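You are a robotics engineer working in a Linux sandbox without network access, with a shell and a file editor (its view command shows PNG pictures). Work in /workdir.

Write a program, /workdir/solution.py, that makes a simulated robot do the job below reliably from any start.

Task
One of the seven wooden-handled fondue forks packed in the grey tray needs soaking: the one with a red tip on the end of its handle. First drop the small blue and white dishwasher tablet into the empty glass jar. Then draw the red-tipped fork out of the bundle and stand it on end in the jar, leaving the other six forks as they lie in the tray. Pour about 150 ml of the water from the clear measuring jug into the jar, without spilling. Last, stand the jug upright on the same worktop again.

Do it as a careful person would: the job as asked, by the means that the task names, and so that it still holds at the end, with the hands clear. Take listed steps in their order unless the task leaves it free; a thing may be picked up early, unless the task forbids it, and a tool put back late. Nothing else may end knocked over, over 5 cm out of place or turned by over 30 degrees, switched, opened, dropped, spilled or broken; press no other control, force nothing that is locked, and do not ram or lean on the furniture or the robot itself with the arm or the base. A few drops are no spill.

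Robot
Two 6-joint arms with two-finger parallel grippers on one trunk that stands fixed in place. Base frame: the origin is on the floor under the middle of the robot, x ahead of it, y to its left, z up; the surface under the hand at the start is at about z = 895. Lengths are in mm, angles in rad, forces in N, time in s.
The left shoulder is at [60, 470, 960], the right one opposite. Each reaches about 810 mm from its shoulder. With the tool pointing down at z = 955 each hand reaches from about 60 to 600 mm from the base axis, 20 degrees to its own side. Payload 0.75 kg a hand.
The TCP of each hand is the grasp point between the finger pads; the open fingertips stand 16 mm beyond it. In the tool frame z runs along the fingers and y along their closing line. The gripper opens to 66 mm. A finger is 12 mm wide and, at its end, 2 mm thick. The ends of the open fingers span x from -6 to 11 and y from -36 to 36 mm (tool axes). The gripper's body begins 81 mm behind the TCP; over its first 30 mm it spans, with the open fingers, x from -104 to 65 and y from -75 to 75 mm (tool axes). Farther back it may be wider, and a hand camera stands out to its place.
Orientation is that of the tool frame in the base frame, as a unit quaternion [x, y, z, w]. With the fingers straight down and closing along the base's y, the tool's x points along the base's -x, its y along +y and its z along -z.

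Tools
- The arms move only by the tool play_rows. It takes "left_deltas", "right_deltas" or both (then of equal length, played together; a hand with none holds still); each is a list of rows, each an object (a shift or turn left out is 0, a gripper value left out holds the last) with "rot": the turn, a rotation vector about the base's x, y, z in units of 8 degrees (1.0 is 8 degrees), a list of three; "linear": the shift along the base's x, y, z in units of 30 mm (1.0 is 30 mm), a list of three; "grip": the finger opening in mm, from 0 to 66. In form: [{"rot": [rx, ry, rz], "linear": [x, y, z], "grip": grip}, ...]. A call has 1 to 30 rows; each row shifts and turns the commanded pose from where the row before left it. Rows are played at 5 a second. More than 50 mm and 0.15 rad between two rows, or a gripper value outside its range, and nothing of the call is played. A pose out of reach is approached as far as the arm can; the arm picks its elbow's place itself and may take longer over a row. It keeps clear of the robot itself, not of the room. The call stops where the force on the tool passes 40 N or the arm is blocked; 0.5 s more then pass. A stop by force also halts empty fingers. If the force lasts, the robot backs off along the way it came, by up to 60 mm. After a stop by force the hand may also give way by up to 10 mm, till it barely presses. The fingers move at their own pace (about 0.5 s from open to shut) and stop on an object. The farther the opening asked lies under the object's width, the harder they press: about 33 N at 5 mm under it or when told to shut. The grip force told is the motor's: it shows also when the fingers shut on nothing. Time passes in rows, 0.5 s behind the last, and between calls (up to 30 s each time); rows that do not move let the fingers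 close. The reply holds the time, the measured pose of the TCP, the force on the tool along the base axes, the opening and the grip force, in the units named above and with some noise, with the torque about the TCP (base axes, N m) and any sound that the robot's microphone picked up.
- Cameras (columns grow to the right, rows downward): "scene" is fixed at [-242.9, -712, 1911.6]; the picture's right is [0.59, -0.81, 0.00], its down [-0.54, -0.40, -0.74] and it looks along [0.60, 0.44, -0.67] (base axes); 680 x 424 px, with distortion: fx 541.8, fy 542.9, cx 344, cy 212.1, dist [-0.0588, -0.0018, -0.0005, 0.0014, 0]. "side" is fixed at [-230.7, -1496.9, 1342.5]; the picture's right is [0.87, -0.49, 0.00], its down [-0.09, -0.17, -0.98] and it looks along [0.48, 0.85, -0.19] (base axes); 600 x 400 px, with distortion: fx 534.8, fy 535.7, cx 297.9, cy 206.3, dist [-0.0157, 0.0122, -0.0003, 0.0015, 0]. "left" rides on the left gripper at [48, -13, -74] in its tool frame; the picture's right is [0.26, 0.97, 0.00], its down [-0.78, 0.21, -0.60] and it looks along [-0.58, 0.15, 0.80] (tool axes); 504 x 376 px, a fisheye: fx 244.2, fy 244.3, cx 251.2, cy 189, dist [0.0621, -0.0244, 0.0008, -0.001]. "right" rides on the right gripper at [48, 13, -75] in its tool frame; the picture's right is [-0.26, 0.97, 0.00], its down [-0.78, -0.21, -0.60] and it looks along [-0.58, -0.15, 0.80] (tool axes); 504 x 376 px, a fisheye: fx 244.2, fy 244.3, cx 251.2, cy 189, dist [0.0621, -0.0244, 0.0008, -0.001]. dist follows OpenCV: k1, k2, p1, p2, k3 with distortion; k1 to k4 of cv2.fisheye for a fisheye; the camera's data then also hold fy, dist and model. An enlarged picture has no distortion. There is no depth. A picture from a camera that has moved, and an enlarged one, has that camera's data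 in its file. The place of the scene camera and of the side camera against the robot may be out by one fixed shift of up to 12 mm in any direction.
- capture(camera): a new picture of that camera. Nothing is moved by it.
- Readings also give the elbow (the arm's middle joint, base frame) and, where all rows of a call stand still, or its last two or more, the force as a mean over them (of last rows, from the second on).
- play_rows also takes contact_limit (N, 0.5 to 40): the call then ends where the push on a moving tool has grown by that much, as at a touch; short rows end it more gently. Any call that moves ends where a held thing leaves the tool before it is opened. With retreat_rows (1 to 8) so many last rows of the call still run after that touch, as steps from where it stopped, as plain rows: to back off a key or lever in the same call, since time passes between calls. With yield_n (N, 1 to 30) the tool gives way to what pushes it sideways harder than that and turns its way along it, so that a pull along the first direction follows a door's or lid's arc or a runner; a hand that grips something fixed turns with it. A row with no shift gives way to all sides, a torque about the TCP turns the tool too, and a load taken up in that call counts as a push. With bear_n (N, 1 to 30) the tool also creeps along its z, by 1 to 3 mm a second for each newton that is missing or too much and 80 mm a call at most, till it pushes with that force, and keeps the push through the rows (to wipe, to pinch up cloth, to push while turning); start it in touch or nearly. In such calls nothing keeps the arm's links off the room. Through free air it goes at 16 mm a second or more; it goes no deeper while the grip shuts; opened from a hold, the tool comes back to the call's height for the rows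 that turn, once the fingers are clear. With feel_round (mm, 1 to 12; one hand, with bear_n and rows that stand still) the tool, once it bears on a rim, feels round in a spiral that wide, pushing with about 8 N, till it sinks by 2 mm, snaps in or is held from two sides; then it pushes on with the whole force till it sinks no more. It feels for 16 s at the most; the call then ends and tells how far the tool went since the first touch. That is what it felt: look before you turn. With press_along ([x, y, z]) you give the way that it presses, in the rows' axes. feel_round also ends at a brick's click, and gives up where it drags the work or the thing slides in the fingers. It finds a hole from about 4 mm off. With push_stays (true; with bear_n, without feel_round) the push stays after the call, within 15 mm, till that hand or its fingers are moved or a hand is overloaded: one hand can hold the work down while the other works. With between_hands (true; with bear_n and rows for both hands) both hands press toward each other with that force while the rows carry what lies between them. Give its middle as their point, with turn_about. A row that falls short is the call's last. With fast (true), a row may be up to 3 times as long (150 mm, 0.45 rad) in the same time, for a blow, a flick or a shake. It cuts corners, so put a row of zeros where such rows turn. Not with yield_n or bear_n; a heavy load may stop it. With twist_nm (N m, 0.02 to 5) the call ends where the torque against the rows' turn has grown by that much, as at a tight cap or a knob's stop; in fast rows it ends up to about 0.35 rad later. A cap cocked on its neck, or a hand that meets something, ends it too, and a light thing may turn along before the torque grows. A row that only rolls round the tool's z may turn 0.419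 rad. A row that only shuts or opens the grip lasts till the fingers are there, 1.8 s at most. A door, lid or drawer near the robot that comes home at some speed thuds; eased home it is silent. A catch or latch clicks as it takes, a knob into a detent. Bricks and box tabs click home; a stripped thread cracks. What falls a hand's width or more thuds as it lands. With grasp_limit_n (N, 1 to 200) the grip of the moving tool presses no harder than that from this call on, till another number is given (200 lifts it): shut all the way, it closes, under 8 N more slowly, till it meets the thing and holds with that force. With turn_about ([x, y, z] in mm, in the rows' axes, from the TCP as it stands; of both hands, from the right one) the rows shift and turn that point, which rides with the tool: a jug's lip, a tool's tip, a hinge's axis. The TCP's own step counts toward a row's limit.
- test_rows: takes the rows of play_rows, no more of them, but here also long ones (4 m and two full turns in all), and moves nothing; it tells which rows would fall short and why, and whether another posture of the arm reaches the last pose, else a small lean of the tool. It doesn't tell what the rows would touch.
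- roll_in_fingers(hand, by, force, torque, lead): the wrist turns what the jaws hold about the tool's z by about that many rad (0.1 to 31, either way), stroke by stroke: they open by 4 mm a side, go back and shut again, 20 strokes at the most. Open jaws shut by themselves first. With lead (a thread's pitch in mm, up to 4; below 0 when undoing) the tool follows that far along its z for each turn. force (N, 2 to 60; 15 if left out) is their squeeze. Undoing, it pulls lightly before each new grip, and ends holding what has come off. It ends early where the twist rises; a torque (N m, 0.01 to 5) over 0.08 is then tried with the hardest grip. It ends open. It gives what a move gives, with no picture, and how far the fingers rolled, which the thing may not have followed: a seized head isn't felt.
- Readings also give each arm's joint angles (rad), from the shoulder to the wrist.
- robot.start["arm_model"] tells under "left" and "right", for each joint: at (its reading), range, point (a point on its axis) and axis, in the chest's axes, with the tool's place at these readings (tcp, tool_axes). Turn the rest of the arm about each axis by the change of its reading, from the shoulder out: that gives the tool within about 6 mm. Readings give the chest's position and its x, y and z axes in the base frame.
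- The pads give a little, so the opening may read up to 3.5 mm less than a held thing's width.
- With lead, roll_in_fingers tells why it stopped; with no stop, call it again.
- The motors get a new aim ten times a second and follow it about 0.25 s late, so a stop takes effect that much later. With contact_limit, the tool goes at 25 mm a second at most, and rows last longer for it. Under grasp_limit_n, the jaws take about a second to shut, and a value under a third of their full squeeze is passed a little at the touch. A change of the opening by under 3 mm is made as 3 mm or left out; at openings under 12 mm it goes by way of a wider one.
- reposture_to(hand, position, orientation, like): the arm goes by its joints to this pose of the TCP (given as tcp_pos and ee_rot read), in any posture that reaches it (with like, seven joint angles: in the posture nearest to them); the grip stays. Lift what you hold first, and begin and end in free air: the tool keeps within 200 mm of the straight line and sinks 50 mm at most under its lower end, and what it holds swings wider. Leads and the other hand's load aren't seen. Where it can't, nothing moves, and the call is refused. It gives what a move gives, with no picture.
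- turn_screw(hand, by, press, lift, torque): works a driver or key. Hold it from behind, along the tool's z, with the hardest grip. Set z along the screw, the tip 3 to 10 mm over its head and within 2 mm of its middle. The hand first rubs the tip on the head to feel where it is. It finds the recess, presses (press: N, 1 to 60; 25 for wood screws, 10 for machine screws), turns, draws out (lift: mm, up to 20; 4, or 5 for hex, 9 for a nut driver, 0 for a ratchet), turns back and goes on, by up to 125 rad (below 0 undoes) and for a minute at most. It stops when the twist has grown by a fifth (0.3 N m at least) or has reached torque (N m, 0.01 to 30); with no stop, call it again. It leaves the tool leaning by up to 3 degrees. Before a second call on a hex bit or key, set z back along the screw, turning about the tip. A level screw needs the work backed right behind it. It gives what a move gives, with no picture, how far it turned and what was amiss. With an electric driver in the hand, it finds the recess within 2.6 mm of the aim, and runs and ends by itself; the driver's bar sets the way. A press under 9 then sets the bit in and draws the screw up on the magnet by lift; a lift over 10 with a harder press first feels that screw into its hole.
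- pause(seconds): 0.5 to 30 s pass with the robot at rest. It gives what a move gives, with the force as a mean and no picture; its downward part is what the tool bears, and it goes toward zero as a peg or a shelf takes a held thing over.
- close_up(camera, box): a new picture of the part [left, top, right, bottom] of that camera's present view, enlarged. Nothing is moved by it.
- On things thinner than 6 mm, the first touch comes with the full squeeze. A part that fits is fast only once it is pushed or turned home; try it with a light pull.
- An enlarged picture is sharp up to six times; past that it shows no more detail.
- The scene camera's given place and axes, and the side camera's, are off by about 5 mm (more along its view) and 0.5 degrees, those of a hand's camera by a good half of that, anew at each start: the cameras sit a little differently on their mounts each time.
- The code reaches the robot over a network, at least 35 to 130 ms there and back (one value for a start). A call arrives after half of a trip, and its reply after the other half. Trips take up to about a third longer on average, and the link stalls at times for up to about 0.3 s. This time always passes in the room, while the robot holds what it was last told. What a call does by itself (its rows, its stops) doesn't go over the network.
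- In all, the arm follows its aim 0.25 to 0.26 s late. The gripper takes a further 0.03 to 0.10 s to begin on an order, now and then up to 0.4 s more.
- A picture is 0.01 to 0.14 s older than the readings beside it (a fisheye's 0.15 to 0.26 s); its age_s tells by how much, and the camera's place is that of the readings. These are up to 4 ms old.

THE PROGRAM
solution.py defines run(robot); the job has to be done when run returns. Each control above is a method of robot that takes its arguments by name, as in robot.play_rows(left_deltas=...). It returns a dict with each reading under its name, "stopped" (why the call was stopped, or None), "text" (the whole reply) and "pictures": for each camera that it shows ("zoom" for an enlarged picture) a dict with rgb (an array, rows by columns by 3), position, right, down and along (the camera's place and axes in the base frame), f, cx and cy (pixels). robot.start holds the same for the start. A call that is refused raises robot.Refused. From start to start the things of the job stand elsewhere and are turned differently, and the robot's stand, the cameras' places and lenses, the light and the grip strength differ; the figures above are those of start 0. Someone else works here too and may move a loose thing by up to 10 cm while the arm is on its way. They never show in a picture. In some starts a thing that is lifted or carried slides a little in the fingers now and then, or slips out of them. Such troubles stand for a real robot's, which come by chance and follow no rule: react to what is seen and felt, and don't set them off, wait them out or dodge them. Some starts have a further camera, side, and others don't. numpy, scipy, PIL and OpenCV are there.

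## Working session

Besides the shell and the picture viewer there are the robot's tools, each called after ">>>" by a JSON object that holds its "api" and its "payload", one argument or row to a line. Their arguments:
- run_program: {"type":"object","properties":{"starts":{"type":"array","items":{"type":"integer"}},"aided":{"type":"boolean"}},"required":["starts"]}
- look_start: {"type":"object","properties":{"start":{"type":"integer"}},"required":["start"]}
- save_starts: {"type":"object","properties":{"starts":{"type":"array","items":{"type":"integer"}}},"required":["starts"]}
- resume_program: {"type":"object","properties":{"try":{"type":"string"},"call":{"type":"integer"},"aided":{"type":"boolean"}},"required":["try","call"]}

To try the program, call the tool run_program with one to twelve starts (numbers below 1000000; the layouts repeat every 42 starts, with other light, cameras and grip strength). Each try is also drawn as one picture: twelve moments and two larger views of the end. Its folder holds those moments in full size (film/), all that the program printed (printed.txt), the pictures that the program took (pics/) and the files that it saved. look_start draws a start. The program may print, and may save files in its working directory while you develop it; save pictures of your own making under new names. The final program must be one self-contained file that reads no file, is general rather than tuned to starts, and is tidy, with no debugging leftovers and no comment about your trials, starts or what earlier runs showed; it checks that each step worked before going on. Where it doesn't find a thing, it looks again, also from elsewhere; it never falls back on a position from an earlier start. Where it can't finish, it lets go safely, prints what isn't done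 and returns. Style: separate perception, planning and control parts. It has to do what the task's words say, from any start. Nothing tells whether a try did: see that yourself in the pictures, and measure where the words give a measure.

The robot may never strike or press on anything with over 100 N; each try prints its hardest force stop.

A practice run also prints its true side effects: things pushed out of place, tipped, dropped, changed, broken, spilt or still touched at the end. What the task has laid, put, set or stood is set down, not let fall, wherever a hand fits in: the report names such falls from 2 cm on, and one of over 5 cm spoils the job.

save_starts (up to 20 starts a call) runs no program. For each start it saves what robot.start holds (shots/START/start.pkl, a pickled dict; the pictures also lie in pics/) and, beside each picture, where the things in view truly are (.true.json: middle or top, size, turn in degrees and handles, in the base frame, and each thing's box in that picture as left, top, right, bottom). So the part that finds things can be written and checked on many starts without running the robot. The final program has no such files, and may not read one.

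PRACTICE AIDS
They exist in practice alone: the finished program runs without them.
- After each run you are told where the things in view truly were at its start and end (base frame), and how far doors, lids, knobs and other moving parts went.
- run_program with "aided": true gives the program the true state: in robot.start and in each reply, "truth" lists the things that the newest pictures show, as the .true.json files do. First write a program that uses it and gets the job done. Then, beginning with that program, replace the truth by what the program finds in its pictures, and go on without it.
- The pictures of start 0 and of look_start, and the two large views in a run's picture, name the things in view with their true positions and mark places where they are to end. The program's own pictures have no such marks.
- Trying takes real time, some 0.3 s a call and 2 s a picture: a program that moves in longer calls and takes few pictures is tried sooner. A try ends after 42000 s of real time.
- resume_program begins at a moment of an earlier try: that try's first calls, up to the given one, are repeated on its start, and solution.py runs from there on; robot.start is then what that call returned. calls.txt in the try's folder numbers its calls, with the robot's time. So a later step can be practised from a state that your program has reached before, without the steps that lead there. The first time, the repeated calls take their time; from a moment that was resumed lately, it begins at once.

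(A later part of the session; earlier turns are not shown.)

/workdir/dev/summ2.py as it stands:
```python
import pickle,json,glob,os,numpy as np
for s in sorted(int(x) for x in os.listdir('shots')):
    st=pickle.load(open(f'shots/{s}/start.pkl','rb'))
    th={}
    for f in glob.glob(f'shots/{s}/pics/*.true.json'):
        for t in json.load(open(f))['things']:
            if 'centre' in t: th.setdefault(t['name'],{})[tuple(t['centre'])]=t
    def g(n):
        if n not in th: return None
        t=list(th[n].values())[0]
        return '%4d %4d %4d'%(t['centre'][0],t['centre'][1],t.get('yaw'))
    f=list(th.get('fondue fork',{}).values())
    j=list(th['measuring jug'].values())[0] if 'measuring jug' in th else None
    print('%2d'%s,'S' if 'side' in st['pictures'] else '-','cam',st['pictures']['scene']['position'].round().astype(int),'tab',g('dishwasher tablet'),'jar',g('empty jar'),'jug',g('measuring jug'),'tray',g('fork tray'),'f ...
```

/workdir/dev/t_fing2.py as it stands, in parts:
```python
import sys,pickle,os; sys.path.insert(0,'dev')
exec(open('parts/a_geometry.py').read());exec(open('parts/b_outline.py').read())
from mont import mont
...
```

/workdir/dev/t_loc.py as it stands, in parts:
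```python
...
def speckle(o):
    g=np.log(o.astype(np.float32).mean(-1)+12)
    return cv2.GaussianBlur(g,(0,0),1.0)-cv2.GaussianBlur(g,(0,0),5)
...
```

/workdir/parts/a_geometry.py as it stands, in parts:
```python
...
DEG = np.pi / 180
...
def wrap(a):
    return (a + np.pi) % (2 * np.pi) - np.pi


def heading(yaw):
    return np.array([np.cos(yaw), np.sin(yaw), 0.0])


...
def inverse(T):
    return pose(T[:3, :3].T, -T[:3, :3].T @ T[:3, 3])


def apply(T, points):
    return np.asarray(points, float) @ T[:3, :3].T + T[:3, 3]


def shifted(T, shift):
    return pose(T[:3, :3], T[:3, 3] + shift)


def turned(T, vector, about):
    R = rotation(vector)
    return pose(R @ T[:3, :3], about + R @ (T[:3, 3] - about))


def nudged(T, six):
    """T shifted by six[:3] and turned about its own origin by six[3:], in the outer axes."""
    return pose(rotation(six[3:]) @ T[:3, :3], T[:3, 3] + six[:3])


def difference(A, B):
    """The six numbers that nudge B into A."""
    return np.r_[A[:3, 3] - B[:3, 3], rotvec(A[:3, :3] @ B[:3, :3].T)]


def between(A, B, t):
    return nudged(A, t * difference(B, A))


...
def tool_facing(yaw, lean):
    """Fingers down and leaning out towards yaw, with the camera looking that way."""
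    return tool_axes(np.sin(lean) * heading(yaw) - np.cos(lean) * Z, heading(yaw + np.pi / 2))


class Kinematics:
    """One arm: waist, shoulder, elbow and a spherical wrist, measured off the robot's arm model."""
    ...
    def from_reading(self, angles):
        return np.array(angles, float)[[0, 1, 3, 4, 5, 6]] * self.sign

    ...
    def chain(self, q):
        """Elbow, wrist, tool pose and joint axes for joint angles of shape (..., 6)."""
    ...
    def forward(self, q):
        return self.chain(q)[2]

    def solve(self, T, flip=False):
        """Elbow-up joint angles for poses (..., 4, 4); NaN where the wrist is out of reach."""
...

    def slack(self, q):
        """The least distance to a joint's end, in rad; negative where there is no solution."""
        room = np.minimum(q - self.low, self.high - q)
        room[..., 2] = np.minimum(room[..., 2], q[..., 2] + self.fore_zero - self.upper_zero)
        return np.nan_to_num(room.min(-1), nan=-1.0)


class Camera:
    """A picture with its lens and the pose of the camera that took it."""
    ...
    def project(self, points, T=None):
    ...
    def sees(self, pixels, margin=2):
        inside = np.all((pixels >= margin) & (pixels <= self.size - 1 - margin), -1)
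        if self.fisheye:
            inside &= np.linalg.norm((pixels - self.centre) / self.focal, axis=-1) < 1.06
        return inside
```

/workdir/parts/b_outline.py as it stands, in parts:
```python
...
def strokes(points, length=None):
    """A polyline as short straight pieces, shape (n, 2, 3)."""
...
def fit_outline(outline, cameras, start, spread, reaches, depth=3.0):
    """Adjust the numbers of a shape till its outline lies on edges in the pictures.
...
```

View /workdir/out/m.png

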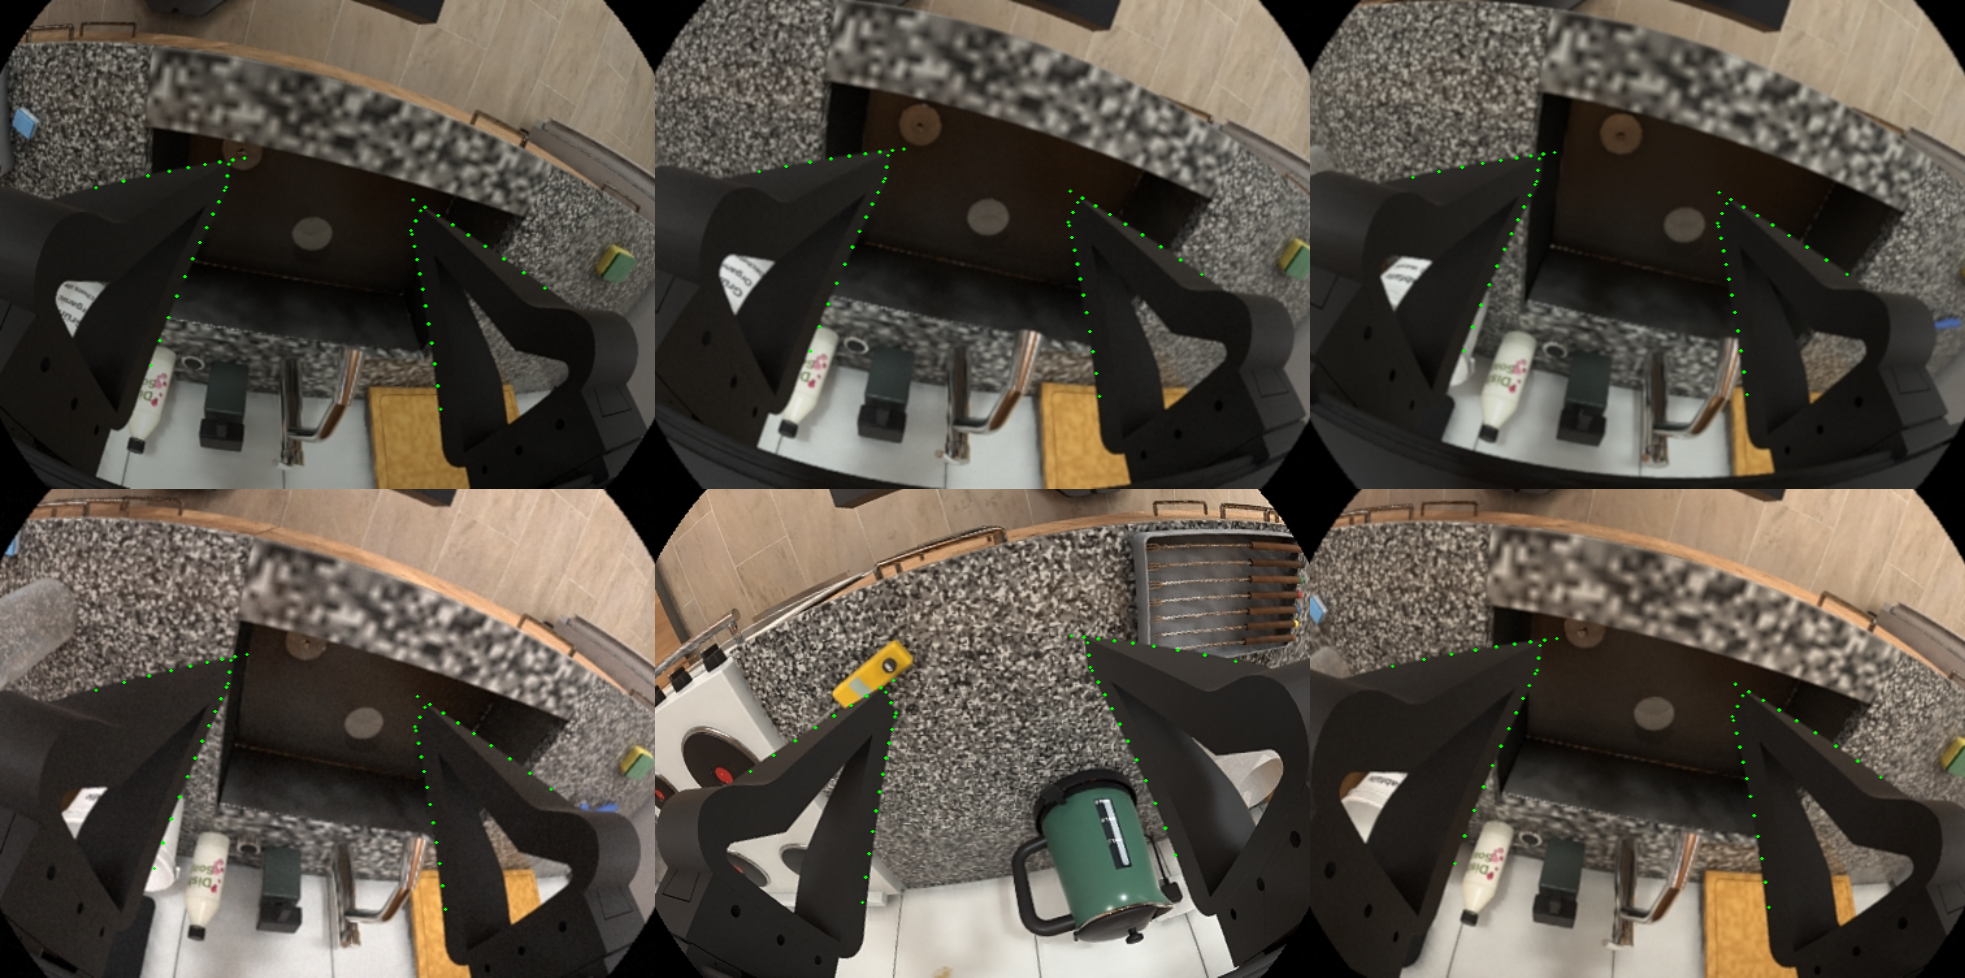

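```bash
cd /workdir; df -h . | tail -1
cat > parts/c_worktop.py <<'E'


# ======================================================================================
# Perception: the worktop's speckle as a ruler for every camera
# ======================================================================================

TOP = 895.0  # height of the worktop
MAP_FROM, MAP_SIZE = np.array([160, -700]), (760, 1360)  # one cell a millimetre


def on_top(xy, height=0.0):
    xy = np.asarray(xy, float)[..., :2]
    return np.concatenate([xy, np.full(xy.shape[:-1] + (1,), TOP + height)], -1)


def map_cells(step):
    x, y = [MAP_FROM[k] + (np.arange(MAP_SIZE[k] // step) + 0.5) * step - 0.5 for k in (0, 1)]
    return np.stack(np.meshgrid(x, y, indexing="ij"), -1)


def blur(image, sigma):
    return cv2.GaussianBlur(np.asarray(image, np.float32), (0, 0), sigma)


class TopView:
    """A picture laid out on the plane of the worktop."""

    def __init__(self, camera):
        cells = on_top(map_cells(4))
        pixels = camera.project(cells).astype(np.float32)
        seen = camera.sees(pixels) & ((cells - camera.position) @ camera.T[:3, 2] > 0)
        J = np.stack([np.gradient(pixels, axis=0), np.gradient(pixels, axis=1)], -1).astype(float) / 4
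        total, area = (J ** 2).sum((-1, -2)), np.abs(np.linalg.det(J))
        detail = np.sqrt(np.maximum(total - np.sqrt(np.maximum(total ** 2 - 4 * area ** 2, 0)), 0) / 2) * seen
        size = MAP_SIZE[::-1]
        self.camera = camera
        self.detail = cv2.resize(detail.astype(np.float32), size, interpolation=cv2.INTER_NEAREST)  # pixels per mm
        self.rgb = cv2.remap(camera.rgb, cv2.resize(pixels, size), None, cv2.INTER_LINEAR)
        grey = np.log(self.rgb.mean(-1, dtype=np.float32) + 12)
        self.speckle = np.clip(blur(grey, 1.0) - blur(grey, 5.0), -0.6, 0.6)
        self.grain = blur(np.minimum(np.abs(blur(grey, 1.0) - blur(grey, 2.5)), 0.15), 4.0)
        self.grainy = (self.grain > 0.035) & (self.detail > 0.25)


class Worktop:
    """A map of the speckle, against which a camera's true pose is found."""

    PATCH = 15

    def __init__(self, views):
        self.sum, self.weight = np.zeros(MAP_SIZE, np.float32), np.zeros(MAP_SIZE, np.float32)
        for view in views:
            self.add(view)

    def add(self, view, weight=1.0):
        inner = cv2.distanceTransform(view.grainy.astype(np.uint8), cv2.DIST_L2, 3)
        weight = weight * np.clip(inner / 6 - 0.5, 0, 1) * np.minimum(view.detail, 1) ** 2
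        self.sum += weight * view.speckle
        self.weight += weight
        self.speckle = self.sum / (self.weight + 1e-3)

    def _matches(self, view, reach, most):
        """Pairs of places, in the view and on the map, with the same speckle."""
        h = self.PATCH
        usable = cv2.blur(view.grainy.astype(np.float32), (2 * h, 2 * h)) > 0.93
        stride = int(np.clip(np.sqrt(usable.sum() / most), 8, 40))
        padded = np.pad(self.speckle, reach + h)
        pairs = []
        for i, j in np.argwhere(usable[h:-h:stride, h:-h:stride]) * stride + h:
            patch = view.speckle[i - h:i + h + 1, j - h:j + h + 1]
            around = padded[i:i + 2 * (reach + h) + 1, j:j + 2 * (reach + h) + 1]
            if around.std() < 0.02:
                continue
            r = cv2.matchTemplate(around + self._dither(around.shape), patch, cv2.TM_CCOEFF_NORMED)
            _, best, _, (b, a) = cv2.minMaxLoc(r)
            if best > 0.5 and 0 < a < 2 * reach and 0 < b < 2 * reach:
                da = (r[a - 1, b] - r[a + 1, b]) / (2 * (r[a - 1, b] + r[a + 1, b]) - 4 * best - 1e-9)
                db = (r[a, b - 1] - r[a, b + 1]) / (2 * (r[a, b - 1] + r[a, b + 1]) - 4 * best - 1e-9)
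                pairs.append((i, j, i + a + da - reach, j + b + db - reach))
        pairs = np.array(pairs).reshape(-1, 2, 2) + MAP_FROM
        return pairs[:, 0], pairs[:, 1]

    @staticmethod
    def _dither(shape):
        """Keeps the correlation defined where the map is blank."""
        return (np.indices(shape).sum(0) % 2).astype(np.float32) * 0.02

    def locate(self, camera, reaches, doubt):
        """Correct the camera's pose, thought to be off by doubt (mm); returns the matched pixels and places."""
        first = camera.T.copy()
        spread = doubt * np.array([1, 1, 1, 0.005, 0.005, 0.005])
        numbers = np.zeros(6)
        for reach in reaches:
            seen, places = self._matches(TopView(camera), reach, 150)
            agree = cv2.findHomography(seen, places, cv2.RANSAC, 4.0 if reach > 15 else 1.5)[1] if len(seen) >= 12 else None
            if agree is None or agree.sum() < 12:
                camera.T = first
                return None
            agree = agree.ravel() > 0
            pixels, places = camera.project(on_top(seen[agree])), on_top(places[agree])
            numbers = optimize.least_squares(
                lambda n: np.r_[2 * (camera.project(places, nudged(first, n * spread)) - pixels).ravel(), n],
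                numbers, loss="soft_l1").x
            camera.T = nudged(first, numbers * spread)
        return pixels, places


def finger_outline(opening):
    """The edges of the two fingers that the hand's camera sees against the room, in the tool frame."""
    edges = [([-1.7, 0, 14], [-11.3, 0, -46]), ([-1.5, 0, 16.1], [7, 0, 16.1]), ([8.8, 2, 14], [21.3, 12.8, -34])]
    return np.concatenate([strokes((np.array(edge) + [0, opening / 2, 0]) * [1, side, 1], 6)
                           for edge in edges for side in (-1, 1)])


def fit_mount(mount, shots):
    """The camera's true pose in the tool frame, from (picture, opening) pairs that show the fingers."""
    cameras = {}
    for shot, opening in shots:
        camera = cameras.setdefault(round(opening / 5), Camera(shot))
        camera.rgb, camera.T, camera.opening = np.maximum(camera.rgb, shot["rgb"]), mount, opening

    def outline(numbers, camera):
        return apply(mount @ inverse(nudged(mount, numbers)), finger_outline(camera.opening))

    spread = [2.5] * 3 + [0.3 * DEG] * 3
    numbers, _ = fit_outline(outline, list(cameras.values()), np.zeros(6), spread, (7, 3, 1.5), depth=1.5)
    return nudged(mount, numbers)


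class Calibration:
    """How one arm truly stands, given its readings: joint offsets and the camera's mount."""

    OFFSET_SPREAD = np.array([0.5, 0.7, 0.7, 1.5, 1.5, 4.0]) * DEG
    SPREAD = np.r_[OFFSET_SPREAD, [0.2 * DEG] * 3, [0.3] * 3]

    def __init__(self, kinematics, mount):
        self.kinematics, self.seat = kinematics, mount
        self.numbers = np.zeros(12)
        self.sightings = []  # joint readings, pixels, places on the worktop, camera

    @property
    def offsets(self):
        return self.numbers[:6] * self.OFFSET_SPREAD

    def mount(self, numbers=None):
        n = (self.numbers if numbers is None else numbers) * self.SPREAD
        return shifted(turned(self.seat, n[6:9], np.array([3.0, 0, 10])), n[9:])

    def camera_pose(self, q, numbers=None):
        n = self.numbers if numbers is None else numbers
        return self.kinematics.forward(q + n[:6] * self.OFFSET_SPREAD) @ self.mount(n)

    def add(self, q, pixels, places, camera):
        some = np.linspace(0, len(pixels) - 1, min(len(pixels), 40)).astype(int)
        self.sightings.append((q, pixels[some], places[some], camera))

    def misfit(self, numbers, move=lambda places: places):
        errors = [(camera.project(move(places), self.camera_pose(q, numbers)) - pixels).ravel()
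                  for q, pixels, places, camera in self.sightings]
        return np.concatenate(errors + [numbers])

    def refit(self):
        self.numbers = optimize.least_squares(self.misfit, self.numbers).x


def calibrate_together(scene_pose, calibrations):
    """Fit the scene camera's pose and the arms' offsets to the same sightings; returns that pose."""
    spread = np.r_[[9.0] * 3, [0.5 * DEG] * 3]

    def mover(numbers):
        true = nudged(scene_pose, numbers * spread)

        def move(places):
            rays = (places - scene_pose[:3, 3]) @ scene_pose[:3, :3] @ true[:3, :3].T
            return true[:3, 3] + rays * (TOP - true[2, 3]) / rays[:, 2:]
        return move

    def misfit(n):
        move = mover(n[:6])
        return np.concatenate([n[:6]] + [c.misfit(m, move) for c, m in zip(calibrations, n[6:].reshape(-1, 12))])

    fit = optimize.least_squares(misfit, np.zeros(6 + 12 * len(calibrations))).x
    for calibration, numbers in zip(calibrations, fit[6:].reshape(-1, 12)):
        calibration.numbers = numbers
        calibration.sightings = [(q, pixels, mover(fit[:6])(places), camera)
                                 for q, pixels, places, camera in calibration.sightings]
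    return nudged(scene_pose, fit[:6] * spread)
E
cat > parts/m_arm.py <<'E'


# ======================================================================================
# Control: one arm
# ======================================================================================


class Trouble(Exception):
    """A step that did not work."""


class Blocked(Trouble):
    """A move that the robot cut short."""


class Arm:
    """Moves one arm along true joint angles, making up for its offsets and its joints' friction."""

    PLAY = np.array([0.3, 1.2, 0.7, 0.3, 0.5, 0.3]) * DEG  # how far a command turns back before the joint follows
    TURN_AS_MM = 150.0

    def __init__(self, robot, side):
        self.robot, self.side = robot, side
        start = robot.start
        self.kinematics = Kinematics(start["arm_model"][side], np.array(start["chest position"], float))
        self.note(start)
        self.command = self.read.copy()
        self.calibration = Calibration(self.kinematics, inverse(self.read) @ Camera(start["pictures"][side]).T)
        self.way = np.zeros(6)  # the direction in which each joint last moved

    def note(self, reply):
        side = self.side
        self.read = pose(Rotation.from_quat(reply[side + "_ee_rot"]).as_matrix(), reply[side + "_tcp_pos"])
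        q = self.kinematics.from_reading(reply[side + "_joint angles"])
        self.q_read = q + self.joint_step(q, difference(self.read, self.kinematics.forward(q)))
        self.opening = reply[side + "_grip_width"]
        self.force = np.array(reply.get(side + "_mean force", reply[side + "_force"]), float)

    @property
    def q(self):
        return self.q_read + self.calibration.offsets

    @property
    def pose(self):
        return self.kinematics.forward(self.q)

    def joint_step(self, q, six):
        elbow, wrist, T, axes = self.kinematics.chain(q)
        pivots = np.array([self.kinematics.shoulder] * 2 + [elbow] + [wrist] * 3)
        J = np.r_[np.cross(axes, T[:3, 3] - pivots).T, self.TURN_AS_MM * axes.T]
        return np.linalg.solve(J.T @ J + 15.0 ** 2 * np.eye(6), J.T @ np.r_[six[:3], self.TURN_AS_MM * six[3:]])

    def _play(self, rows, **options):
        reply = self.robot.play_rows(**{self.side + "_deltas": rows}, **options)
        self.note(reply)
        return reply

    def _timed(self, path, speed, turn_speed):
        """The path as runs of at most 28 rows, each of which starts and ends gently."""
        path = np.concatenate([np.linspace(a, b, int(np.abs(b - a).max() / 0.02) + 2)[:-1]
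                               for a, b in zip(path, path[1:])] + [path[-1:]])
        T = self.kinematics.forward(path)
        shift = np.linalg.norm(np.diff(T[:, :3, 3], axis=0), axis=1)
        turn = np.linalg.norm(np.diff(T[:, :3, :3], axis=0), axis=(1, 2)) / np.sqrt(2)
        turn = np.maximum(turn, 0.7 * np.abs(np.diff(path, axis=0)).max(1))
        clock = np.r_[0, np.cumsum(5 * np.maximum(shift / speed, turn / turn_speed) + 1e-9)]
        count = int(np.ceil(clock[-1] / 24))
        runs = []
        for begin, end in zip(np.linspace(0, clock[-1], count + 1), np.linspace(0, clock[-1], count + 1)[1:]):
            rows = int(np.ceil(end - begin)) + (3 if end - begin > 1 else 0)
            pace = np.minimum(np.minimum(np.arange(rows) + 1, rows - np.arange(rows)), 4)
            ticks = begin + (end - begin) * np.cumsum(pace) / pace.sum()
            runs.append(np.column_stack([np.interp(ticks, clock, joint) for joint in path.T]))
        return runs

    def follow(self, path, speed=180.0, turn_speed=0.55, grip=None, rest=1, **options):
        """Go through true joint angles from where the arm stands."""
        for run in self._timed(np.vstack([self.q, path]), speed, turn_speed):
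            lead = self.joint_step(self.q_read, difference(self.command, self.read))
            turning_point, rows = self.q, []
            for q in run:
                change = q - turning_point
                moved = np.abs(change) > 0.06 * DEG
                way = np.where(moved, np.sign(change), self.way)
                lead = lead + (way - self.way) * self.PLAY / 2
                self.way, turning_point = way, np.where(moved, q, turning_point)
                aim = self.kinematics.forward(q - self.calibration.offsets + lead)
                step = difference(aim, self.command)
                step /= max(np.linalg.norm(step[:3]) / 49, np.linalg.norm(step[3:]) / 0.148, 1)
                self.command = nudged(self.command, step)
                rows.append({"linear": (step[:3] / 30).tolist(), "rot": (step[3:] / (8 * DEG)).tolist()})
            if grip is not None:
                rows[0]["grip"], grip = float(grip), None
            reply = self._play(rows + [{}] * rest, **options)
            if reply["stopped"]:
                self.command, self.way = self.read.copy(), np.zeros(6)
                raise Blocked(f"the {self.side} arm was stopped: {reply['stopped']}")

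    def joints_along(self, poses):
        """Joint angles for poses that follow one another, in the posture that the arm has."""
        return self.kinematics.track(np.array(poses), self.q)

    def straight(self, T, speed=60.0, turn_speed=0.4, **options):
        step = difference(T, self.pose)
        count = int(max(np.linalg.norm(step[:3]) / 10, np.linalg.norm(step[3:]) / 0.05)) + 1
        path = self.joints_along([between(self.pose, T, t) for t in np.linspace(0, 1, count + 1)[1:]])
        if self.kinematics.slack(path).min() < 0:
            raise Trouble(f"the {self.side} arm cannot reach that far")
        self.follow(path, speed, turn_speed, **options)

    def settle(self, T, within=1.5, tries=6):
        """Creep up on a pose; within is in mm, for all directions or along each axis of the tool."""
        for _ in range(tries):
            error = difference(T, self.pose)
            if np.linalg.norm(error[:3] @ T[:3, :3] / within) < 1 and np.linalg.norm(error[3:]) < np.max(within) * 0.6 * DEG:
                return True
            self.straight(T)
        return False

    def grip(self, opening, force=200.0):
        self._play([{"grip": float(opening)}, {}], grasp_limit_n=float(force))
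        return self.opening

    def wait(self, seconds):
        self.note(self.robot.pause(seconds=seconds))
E
python3 - <<'E'
p='parts/a_geometry.py'; s=open(p).read()
s=s.replace('''    def slack(self, q):''','''    def track(self, poses, q):
        """Joint angles along poses (n, 4, 4), each nearest to the one before, beginning near q."""
        both = np.stack([self.solve(poses), self.solve(poses, flip=True)], 1)
        path = []
        for pair in both:
            steps = wrap(pair - q)
            q = q + steps[np.argmin(np.abs(steps).sum(1))]
            path.append(q)
        return np.array(path)

    def slack(self, q):''')
open(p,'w').write(s)
E
cat > dev/rec.py <<'E'


import pickle as _pickle
class _Rec:
    def __init__(s,robot):
        s.r=robot; s.start=robot.start; s.Refused=robot.Refused; s.log=[('start',{},s._strip(robot.start))]
    def _strip(s,r):
        r=dict(r)
        if 'pictures' in r: r['pictures']={k:dict(p,rgb=cv2.imencode('.png',p['rgb'])[1]) for k,p in r['pictures'].items()}
        return r
    def __getattr__(s,n):
        def f(**k):
            r=getattr(s.r,n)(**k); s.log.append((n,k,s._strip(r))); s.last=r; return r
        return f
_run=run
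def run(robot):
    r=_Rec(robot)
    try: _run(r)
    finally: _pickle.dump(r.log,open('rec.pkl','wb'))
E
cat > dev/build.sh <<'E'
#!/bin/bash
cd /workdir; cat parts/*.py "$@" > solution.py; python3 -m py_compile solution.py && wc -l solution.py
E
chmod +x dev/build.sh
cat > exp/survey.py <<'E'


def qpath(arm,T,grip=None):
    q=arm.kinematics.solve(T); assert arm.kinematics.slack(q)>0,q
    arm.follow([q],grip=grip,rest=2)
def survey(robot):
    arms={h:Arm(robot,h) for h in('left','right')}
    S=Camera(robot.start['pictures']['scene'])
    park={h:pose(tool_facing(sg*1.0,0.1),[170,sg*700,1170]) for h,sg in(('left',1),('right',-1))}
    for h in arms: qpath(arms[h],park[h])
    cells=on_top(np.stack(np.meshgrid(np.arange(240,760,20),np.arange(-500,420,20)),-1).reshape(-1,2))
    px=S.project(cells); px=px[S.sees(px)]
    lo,hi=px.min(0),px.max(0); tile=S.size/2.6
    n=np.ceil((hi-lo)/(tile-12)).astype(int); zooms=[]
    for i in range(n[0]):
        for j in range(n[1]):
            c=lo+(hi-lo)*(np.array([i,j])+.5)/n; a=np.clip(c-tile/2,0,S.size-tile); b=a+tile
            if np.all((px>a+8)&(px<b-8),1).sum()>12:
                zooms.append(Camera(robot.close_up(camera='scene',box=[int(v) for v in(*a,*b)])['pictures']['zoom']))
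    W=Worktop([TopView(c) for c in zooms]); hand=[]
    for h,sg in(('right',-1),('left',1)):
        a=arms[h]; shots=[]
        for x,y,z,yaw,lean,g in[(330,330,1150,0.15,0.1,66),(400,330,1170,0.3,0.6,66),(370,60,1170,0.35,0.6,66),(370,90,1130,1.3,0.25,30)]:
            qpath(a,pose(tool_facing(-sg*yaw,lean),[x,sg*y,z]),g)
            shot=robot.capture(camera=h)['pictures'][h]; shots.append((shot,a.opening))
            c=Camera(shot); c.T=a.calibration.camera_pose(a.q_read)
            m=W.locate(c,(70,6,3),30)
            if m is None: print('not located'); continue
            a.calibration.add(a.q_read,*m,c); hand.append((a,a.q_read,c))
        old=a.calibration.seat; a.calibration.seat=fit_mount(old,shots)
        print(h,'mount',np.round(difference(a.calibration.seat,old)*[1,1,1,57,57,57],2))
        qpath(a,park[h],66)
    ST=calibrate_together(S.T,[a.calibration for a in arms.values()])
    print('scene',np.round(difference(ST,S.T)*[1,1,1,57,57,57],2)); S.T=ST
    for a in arms.values(): print(a.side,np.round(a.calibration.numbers*Calibration.SPREAD*np.r_[[57.3]*9,1,1,1],2),'rms %.2f'%np.sqrt(np.mean(a.calibration.misfit(a.calibration.numbers)**2)))
    for c in zooms: c.T=ST
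    W=Worktop([TopView(c) for c in zooms])
    for a,q,c in hand:
        c.T=T0=a.calibration.camera_pose(q); W.locate(c,(3,),2)
    for a,q,c in hand: W.add(TopView(c),0.3)
    return arms,S,W,zooms,[c for a,q,c in hand],park
E
cat > exp/e1.py <<'E'
def run(robot):
    arms,S,W,zooms,hand,park=survey(robot)
    _pickle.dump({'S':S.__dict__,'zooms':[c.__dict__ for c in zooms],'hand':[c.__dict__ for c in hand],'truth':robot.start.get('truth')},open('views.pkl','wb'))
    a=arms['right']
    for T in(pose(tool_facing(1.57,0.3),[330,-330,1000]),pose(tool_facing(1.2,0.6),[400,-100,1100])):
        qpath(a,shifted(T,[0,0,50]))
        for d in([0,0,30],[0,0,0],[2,0,0],[0,0,3]):
            G=shifted(T,d); es=[]
            for i in range(6):
                a.straight(G); e=difference(G,a.pose); es.append(np.round(e[:3],1).tolist())
                if np.linalg.norm(e[:3])<0.8: break
            print(d,es)
        c=Camera(robot.capture(camera='right')['pictures']['right']); c.T=T0=a.calibration.camera_pose(a.q_read)
        print(W.locate(c,(8,3),5) is not None,np.round(difference(c.T,T0)*[1,1,1,57,57,57],2))
E
dev/build.sh exp/survey.py exp/e1.py dev/rec.py
```

```text
/dev/vda        252G  1.7G   80G   3% /
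705 solution.py
```

>>> {"api": "run_program", "payload": {
  "starts": [2,4],
  "aided": true
}}

```text
start 2: the program ran to its end; ended at 100 s after 60 calls; force stops 0; side effects: none; picture: runs/012_start2/film.png
truly, at the start (base frame, mm): dishwasher tablet middle [264.0, -87.0, 902.0], turned 115.0 degrees; empty jar middle [298.0, 22.0, 957.0], turned -61.0 degrees; fondue fork middle [320.0, -283.0, 916.0], turned -90.0 degrees; empty jar top [298.0, 22.0, 901.0], turned -61.0 degrees; measuring jug middle [600.0, -226.0, 965.0], turned -174.0 degrees; right worktop top [430.0, -350.0, 895.0], turned -90.0 degrees; fondue fork middle [299.0, -283.0, 916.0], turned -90.0 degrees; fondue fork middle [341.0, -283.0, 916.0], turned -90.0 degrees; fondue fork middle [278.0, -283.0, 916.0], turned -90.0 degrees; fondue fork middle [257.0, -283.0, 916.0], turned -90.0 degrees; fondue fork middle [362.0, -283.0, 916.0], turned -90.0 degrees; fondue fork middle [383.0, -283.0, 916.0], turned -90.0 degrees; fork tray middle [320.0, -286.0, 910.0], turned 0.0 degrees; tap spout middle [605.0, 590.0, 1033.0], turned to 0.0 degrees (shut -25.0, open 55.0); kettle lid middle [650.0, -486.0, 1110.0], turned to -0.0 degrees (shut 0.0, open 82.0); kitchen tap lever middle [714.0, 551.0, 1085.0], turned to -0.0 degrees (shut 0.0, open 32.0)
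truly, at the end (base frame, mm): dishwasher tablet middle [264.0, -87.0, 902.0], turned 115.0 degrees; empty jar middle [298.0, 22.0, 957.0], turned -61.0 degrees; fondue fork middle [320.0, -283.0, 916.0], turned -90.0 degrees; empty jar top [298.0, 22.0, 901.0], turned -61.0 degrees; measuring jug middle [600.0, -226.0, 965.0], turned -174.0 degrees; right worktop top [430.0, -350.0, 895.0], turned -90.0 degrees; fondue fork middle [299.0, -283.0, 916.0], turned -90.0 degrees; fondue fork middle [341.0, -283.0, 916.0], turned -90.0 degrees; fondue fork middle [383.0, -283.0, 916.0], turned -90.0 degrees; fondue fork middle [362.0, -283.0, 916.0], turned -90.0 degrees; fondue fork middle [278.0, -283.0, 916.0], turned -90.0 degrees; fondue fork middle [257.0, -283.0, 916.0], turned -90.0 degrees; wooden block middle [660.0, -35.0, 1005.0], turned -90.0 degrees; fork tray middle [320.0, -286.0, 910.0], turned 0.0 degrees; top cutlery drawer middle [445.0, -25.0, 796.0], slid to 0.0 (shut 0.0, open 410.0); compost bucket middle [655.0, 165.0, 963.0], turned -90.0 degrees
truly, parts that move: tap spout turns from -25 (shut) to 55 (open) degrees: 0 at the start, 0 to 0 on the way, 0 at the end; kettle lid turns from 0 (shut) to 82 (open) degrees: -0 at the start, -0 to -0 on the way, -0 at the end; kitchen tap lever turns from 0 (shut) to 32 (open) degrees: -0 at the start, -0 to -0 on the way, -0 at the end; thermometer button slides from 0 (shut) to 5 (open) mm: -0 at the start, -0 to -0 on the way, -0 at the end; cooker front left knob turns from 180 (shut) to 0 (open) degrees: 180 at the start, 180 to 180 on the way, 180 at the end; kettle switch turns from 0 (shut) to 14 (open) degrees: 0 at the start, 0 to 0 on the way, 0 at the end; top cutlery drawer slides from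 0 (shut) to 410 (open) mm: 0 at the start, 0 to 0 on the way, 0 at the end; compost bucket handle turns from 0 (shut) to 170 (open) degrees: -0 at the start, -0 to -0 on the way, -0 at the end
right mount [-1.5  -2.8   3.85 -0.3   0.2   0.19]
left mount [-0.44  1.5   3.36  0.22  0.3   0.18]
scene [ 4.9  -0.78  5.85 -0.09 -0.07 -0.51]
left [-0.95  0.08 -0.25  1.9  -0.27 -0.37 -0.2   0.1   0.    0.1  -0.04 -0.31] rms 0.27
right [ 0.12  0.21 -0.52 -2.16  2.3   0.4   0.37 -0.15  0.   -0.03  0.03 -0.38] rms 0.27
[0, 0, 30] [[0.3, 1.0, -0.7], [0.7, -0.7, 0.1], [-0.2, 0.1, 0.4]]
[0, 0, 0] [[0.4, 1.1, -1.4], [0.2, -0.2, -0.6]]
[2, 0, 0] [[1.3, -0.5, 1.5], [-0.5, -0.2, 0.5]]
[0, 0, 3] [[-1.5, -0.2, -0.6], [-0.6, -0.1, -0.9], [0.6, 0.0, -0.5]]
True [-1.05 -2.23  0.81  0.08  0.29 -0.29]
[0, 0, 30] [[-1.8, -1.8, 6.1], [0.3, 0.4, 1.7], [0.6, 0.5, 0.2], [-0.1, 0.0, -2.6], [1.2, 0.5, -1.1], [1.4, 0.8, -3.5]]
[0, 0, 0] [[-1.0, -1.1, 3.3], [-0.3, 0.2, 2.4], [-1.0, 0.1, -0.9], [0.1, -0.3, 0.7]]
[2, 0, 0] [[2.5, 1.8, -1.8], [-0.0, 1.0, -4.3], [0.3, -0.1, -2.2], [0.1, 0.1, 1.4], [0.2, 0.6, 1.4], [-0.3, -0.7, -0.3]]
[0, 0, 3] [[-1.0, -0.9, 3.5], [0.3, -0.2, 2.8], [-1.6, 0.3, -3.3], [1.5, 1.8, 4.2], [1.7, 0.9, -4.0], [0.1, -1.2, -0.6]]
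True [-0.25 -1.02  0.05  0.03  0.26 -0.1 ]

start 4: the program ran to its end; ended at 106 s after 67 calls; force stops 0; side effects: none; picture: runs/012_start4/film.png
truly, at the start (base frame, mm): dishwasher tablet middle [314.0, 191.0, 902.0], turned -151.0 degrees; empty jar middle [476.0, 150.0, 957.0], turned -113.0 degrees; fondue fork middle [320.0, 3.0, 916.0], turned -90.0 degrees; empty jar top [476.0, 150.0, 901.0], turned -113.0 degrees; measuring jug middle [501.0, 5.0, 965.0], turned 160.0 degrees; right worktop top [430.0, -300.0, 895.0], turned -90.0 degrees; fondue fork middle [299.0, 3.0, 916.0], turned -90.0 degrees; fondue fork middle [341.0, 3.0, 916.0], turned -90.0 degrees; thermometer button middle [316.0, -632.0, 917.0], slid to -0.0 (shut 0.0, open 5.0); probe thermometer middle [352.0, -731.0, 904.0], turned -160.0 degrees; kettle switch middle [553.0, -488.0, 933.0], turned to 0.0 degrees (shut 0.0, open 14.0); kettle lid middle [651.0, -435.0, 1110.0], turned to -0.0 degrees (shut 0.0, open 82.0); tap spout middle [605.0, 640.0, 1033.0], turned to 0.0 degrees (shut -25.0, open 55.0); kettle middle [650.0, -463.0, 1009.0], turned -90.0 degrees; top utensil drawer middle [445.0, -555.0, 796.0], slid to 0.0 (shut 0.0, open 410.0); kettle base middle [650.0, -432.0, 906.0], turned -90.0 degrees
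truly, at the end (base frame, mm): dishwasher tablet middle [314.0, 191.0, 902.0], turned -151.0 degrees; empty jar middle [476.0, 150.0, 957.0], turned -113.0 degrees; fondue fork middle [320.0, 3.0, 916.0], turned -90.0 degrees; empty jar top [476.0, 150.0, 901.0], turned -113.0 degrees; measuring jug middle [501.0, 5.0, 965.0], turned 160.0 degrees; right worktop top [430.0, -300.0, 895.0], turned -90.0 degrees; fondue fork middle [299.0, 3.0, 916.0], turned -90.0 degrees; fondue fork middle [341.0, 3.0, 916.0], turned -90.0 degrees; fondue fork middle [383.0, 3.0, 916.0], turned -90.0 degrees; fondue fork middle [362.0, 3.0, 916.0], turned -90.0 degrees; fork tray middle [320.0, 0.0, 910.0], turned 0.0 degrees; fondue fork middle [278.0, 3.0, 916.0], turned -90.0 degrees; fondue fork middle [257.0, 3.0, 916.0], turned -90.0 degrees; wooden block middle [660.0, 15.0, 1005.0], turned -90.0 degrees; top cutlery drawer middle [445.0, 25.0, 796.0], slid to 0.0 (shut 0.0, open 410.0); kettle lid middle [651.0, -435.0, 1110.0], turned to -0.0 degrees (shut 0.0, open 82.0)
truly, parts that move: thermometer button slides from 0 (shut) to 5 (open) mm: -0 at the start, -0 to -0 on the way, -0 at the end; kettle switch turns from 0 (shut) to 14 (open) degrees: 0 at the start, 0 to 0 on the way, 0 at the end; kettle lid turns from 0 (shut) to 82 (open) degrees: -0 at the start, -0 to -0 on the way, -0 at the end; tap spout turns from -25 (shut) to 55 (open) degrees: 0 at the start, 0 to 0 on the way, 0 at the end; top utensil drawer slides from 0 (shut) to 410 (open) mm: 0 at the start, 0 to 0 on the way, 0 at the end; cooker front left knob turns from 180 (shut) to 0 (open) degrees: 180 at the start, 180 to 180 on the way, 180 at the end; top cutlery drawer slides from 0 (shut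) to 410 (open) mm: 0 at the start, 0 to 0 on the way, 0 at the end; compost bucket handle turns from 0 (shut) to 170 (open) degrees: -0 at the start, -0 to -0 on the way, -0 at the end
right mount [ 0.36 -2.06  0.01 -0.4   0.19  0.26]
left mount [ 2.13  2.47  2.25  0.38  0.46 -0.17]
scene [12.79  2.08 -2.41 -0.15  0.08 -0.4 ]
left [-1.48  0.53 -0.74  2.67 -0.92  0.66 -0.12 -0.23  0.    0.2  -0.11 -0.4 ] rms 0.35
right [-1.34 -0.06 -0.26  2.47  2.46 -1.14  0.17 -0.22 -0.01  0.21  0.13 -0.49] rms 0.34
[0, 0, 30] [[-1.7, 1.9, 0.0], [1.0, -0.9, 1.0], [0.3, -0.9, 0.2], [-0.7, 0.3, 0.6], [0.4, 0.5, -0.0]]
[0, 0, 0] [[0.3, 0.2, -2.8], [0.8, -0.6, 1.4], [-0.4, 0.6, 0.7], [0.5, -0.3, -0.2]]
[2, 0, 0] [[-1.0, 0.3, -0.7], [0.1, -0.4, 0.0]]
[0, 0, 3] [[0.9, 0.1, 1.9], [-1.0, -0.1, -0.0], [1.2, -0.1, -0.5], [-0.8, 0.5, -0.2], [-1.0, 0.1, -0.7], [0.6, -0.4, -0.8]]
True [-0.41 -2.52 -0.4   0.47  0.05 -0.09]
[0, 0, 30] [[-1.4, -1.5, 6.2], [-0.2, 0.2, 0.8], [0.8, 0.8, 0.4], [1.0, 0.1, -2.6], [1.7, -0.5, -2.8], [-0.2, 1.5, -1.8]]
[0, 0, 0] [[-0.8, -1.5, 5.6], [-0.1, 0.2, 2.1], [-0.8, -0.1, -0.4], [-0.1, 0.0, -0.4]]
[2, 0, 0] [[1.4, 1.3, 0.1], [1.4, 1.0, -1.3], [0.4, 0.0, -5.3], [-0.6, -0.3, -0.0]]
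[0, 0, 3] [[-0.4, -0.0, 6.0], [0.8, -0.4, 0.5], [-1.3, -0.1, -0.9], [0.9, 0.7, 1.3], [0.9, -0.4, 0.1], [0.3, -0.1, -0.7]]
True [-0.32 -1.9  -0.67  0.21 -0.09 -0.17]
```

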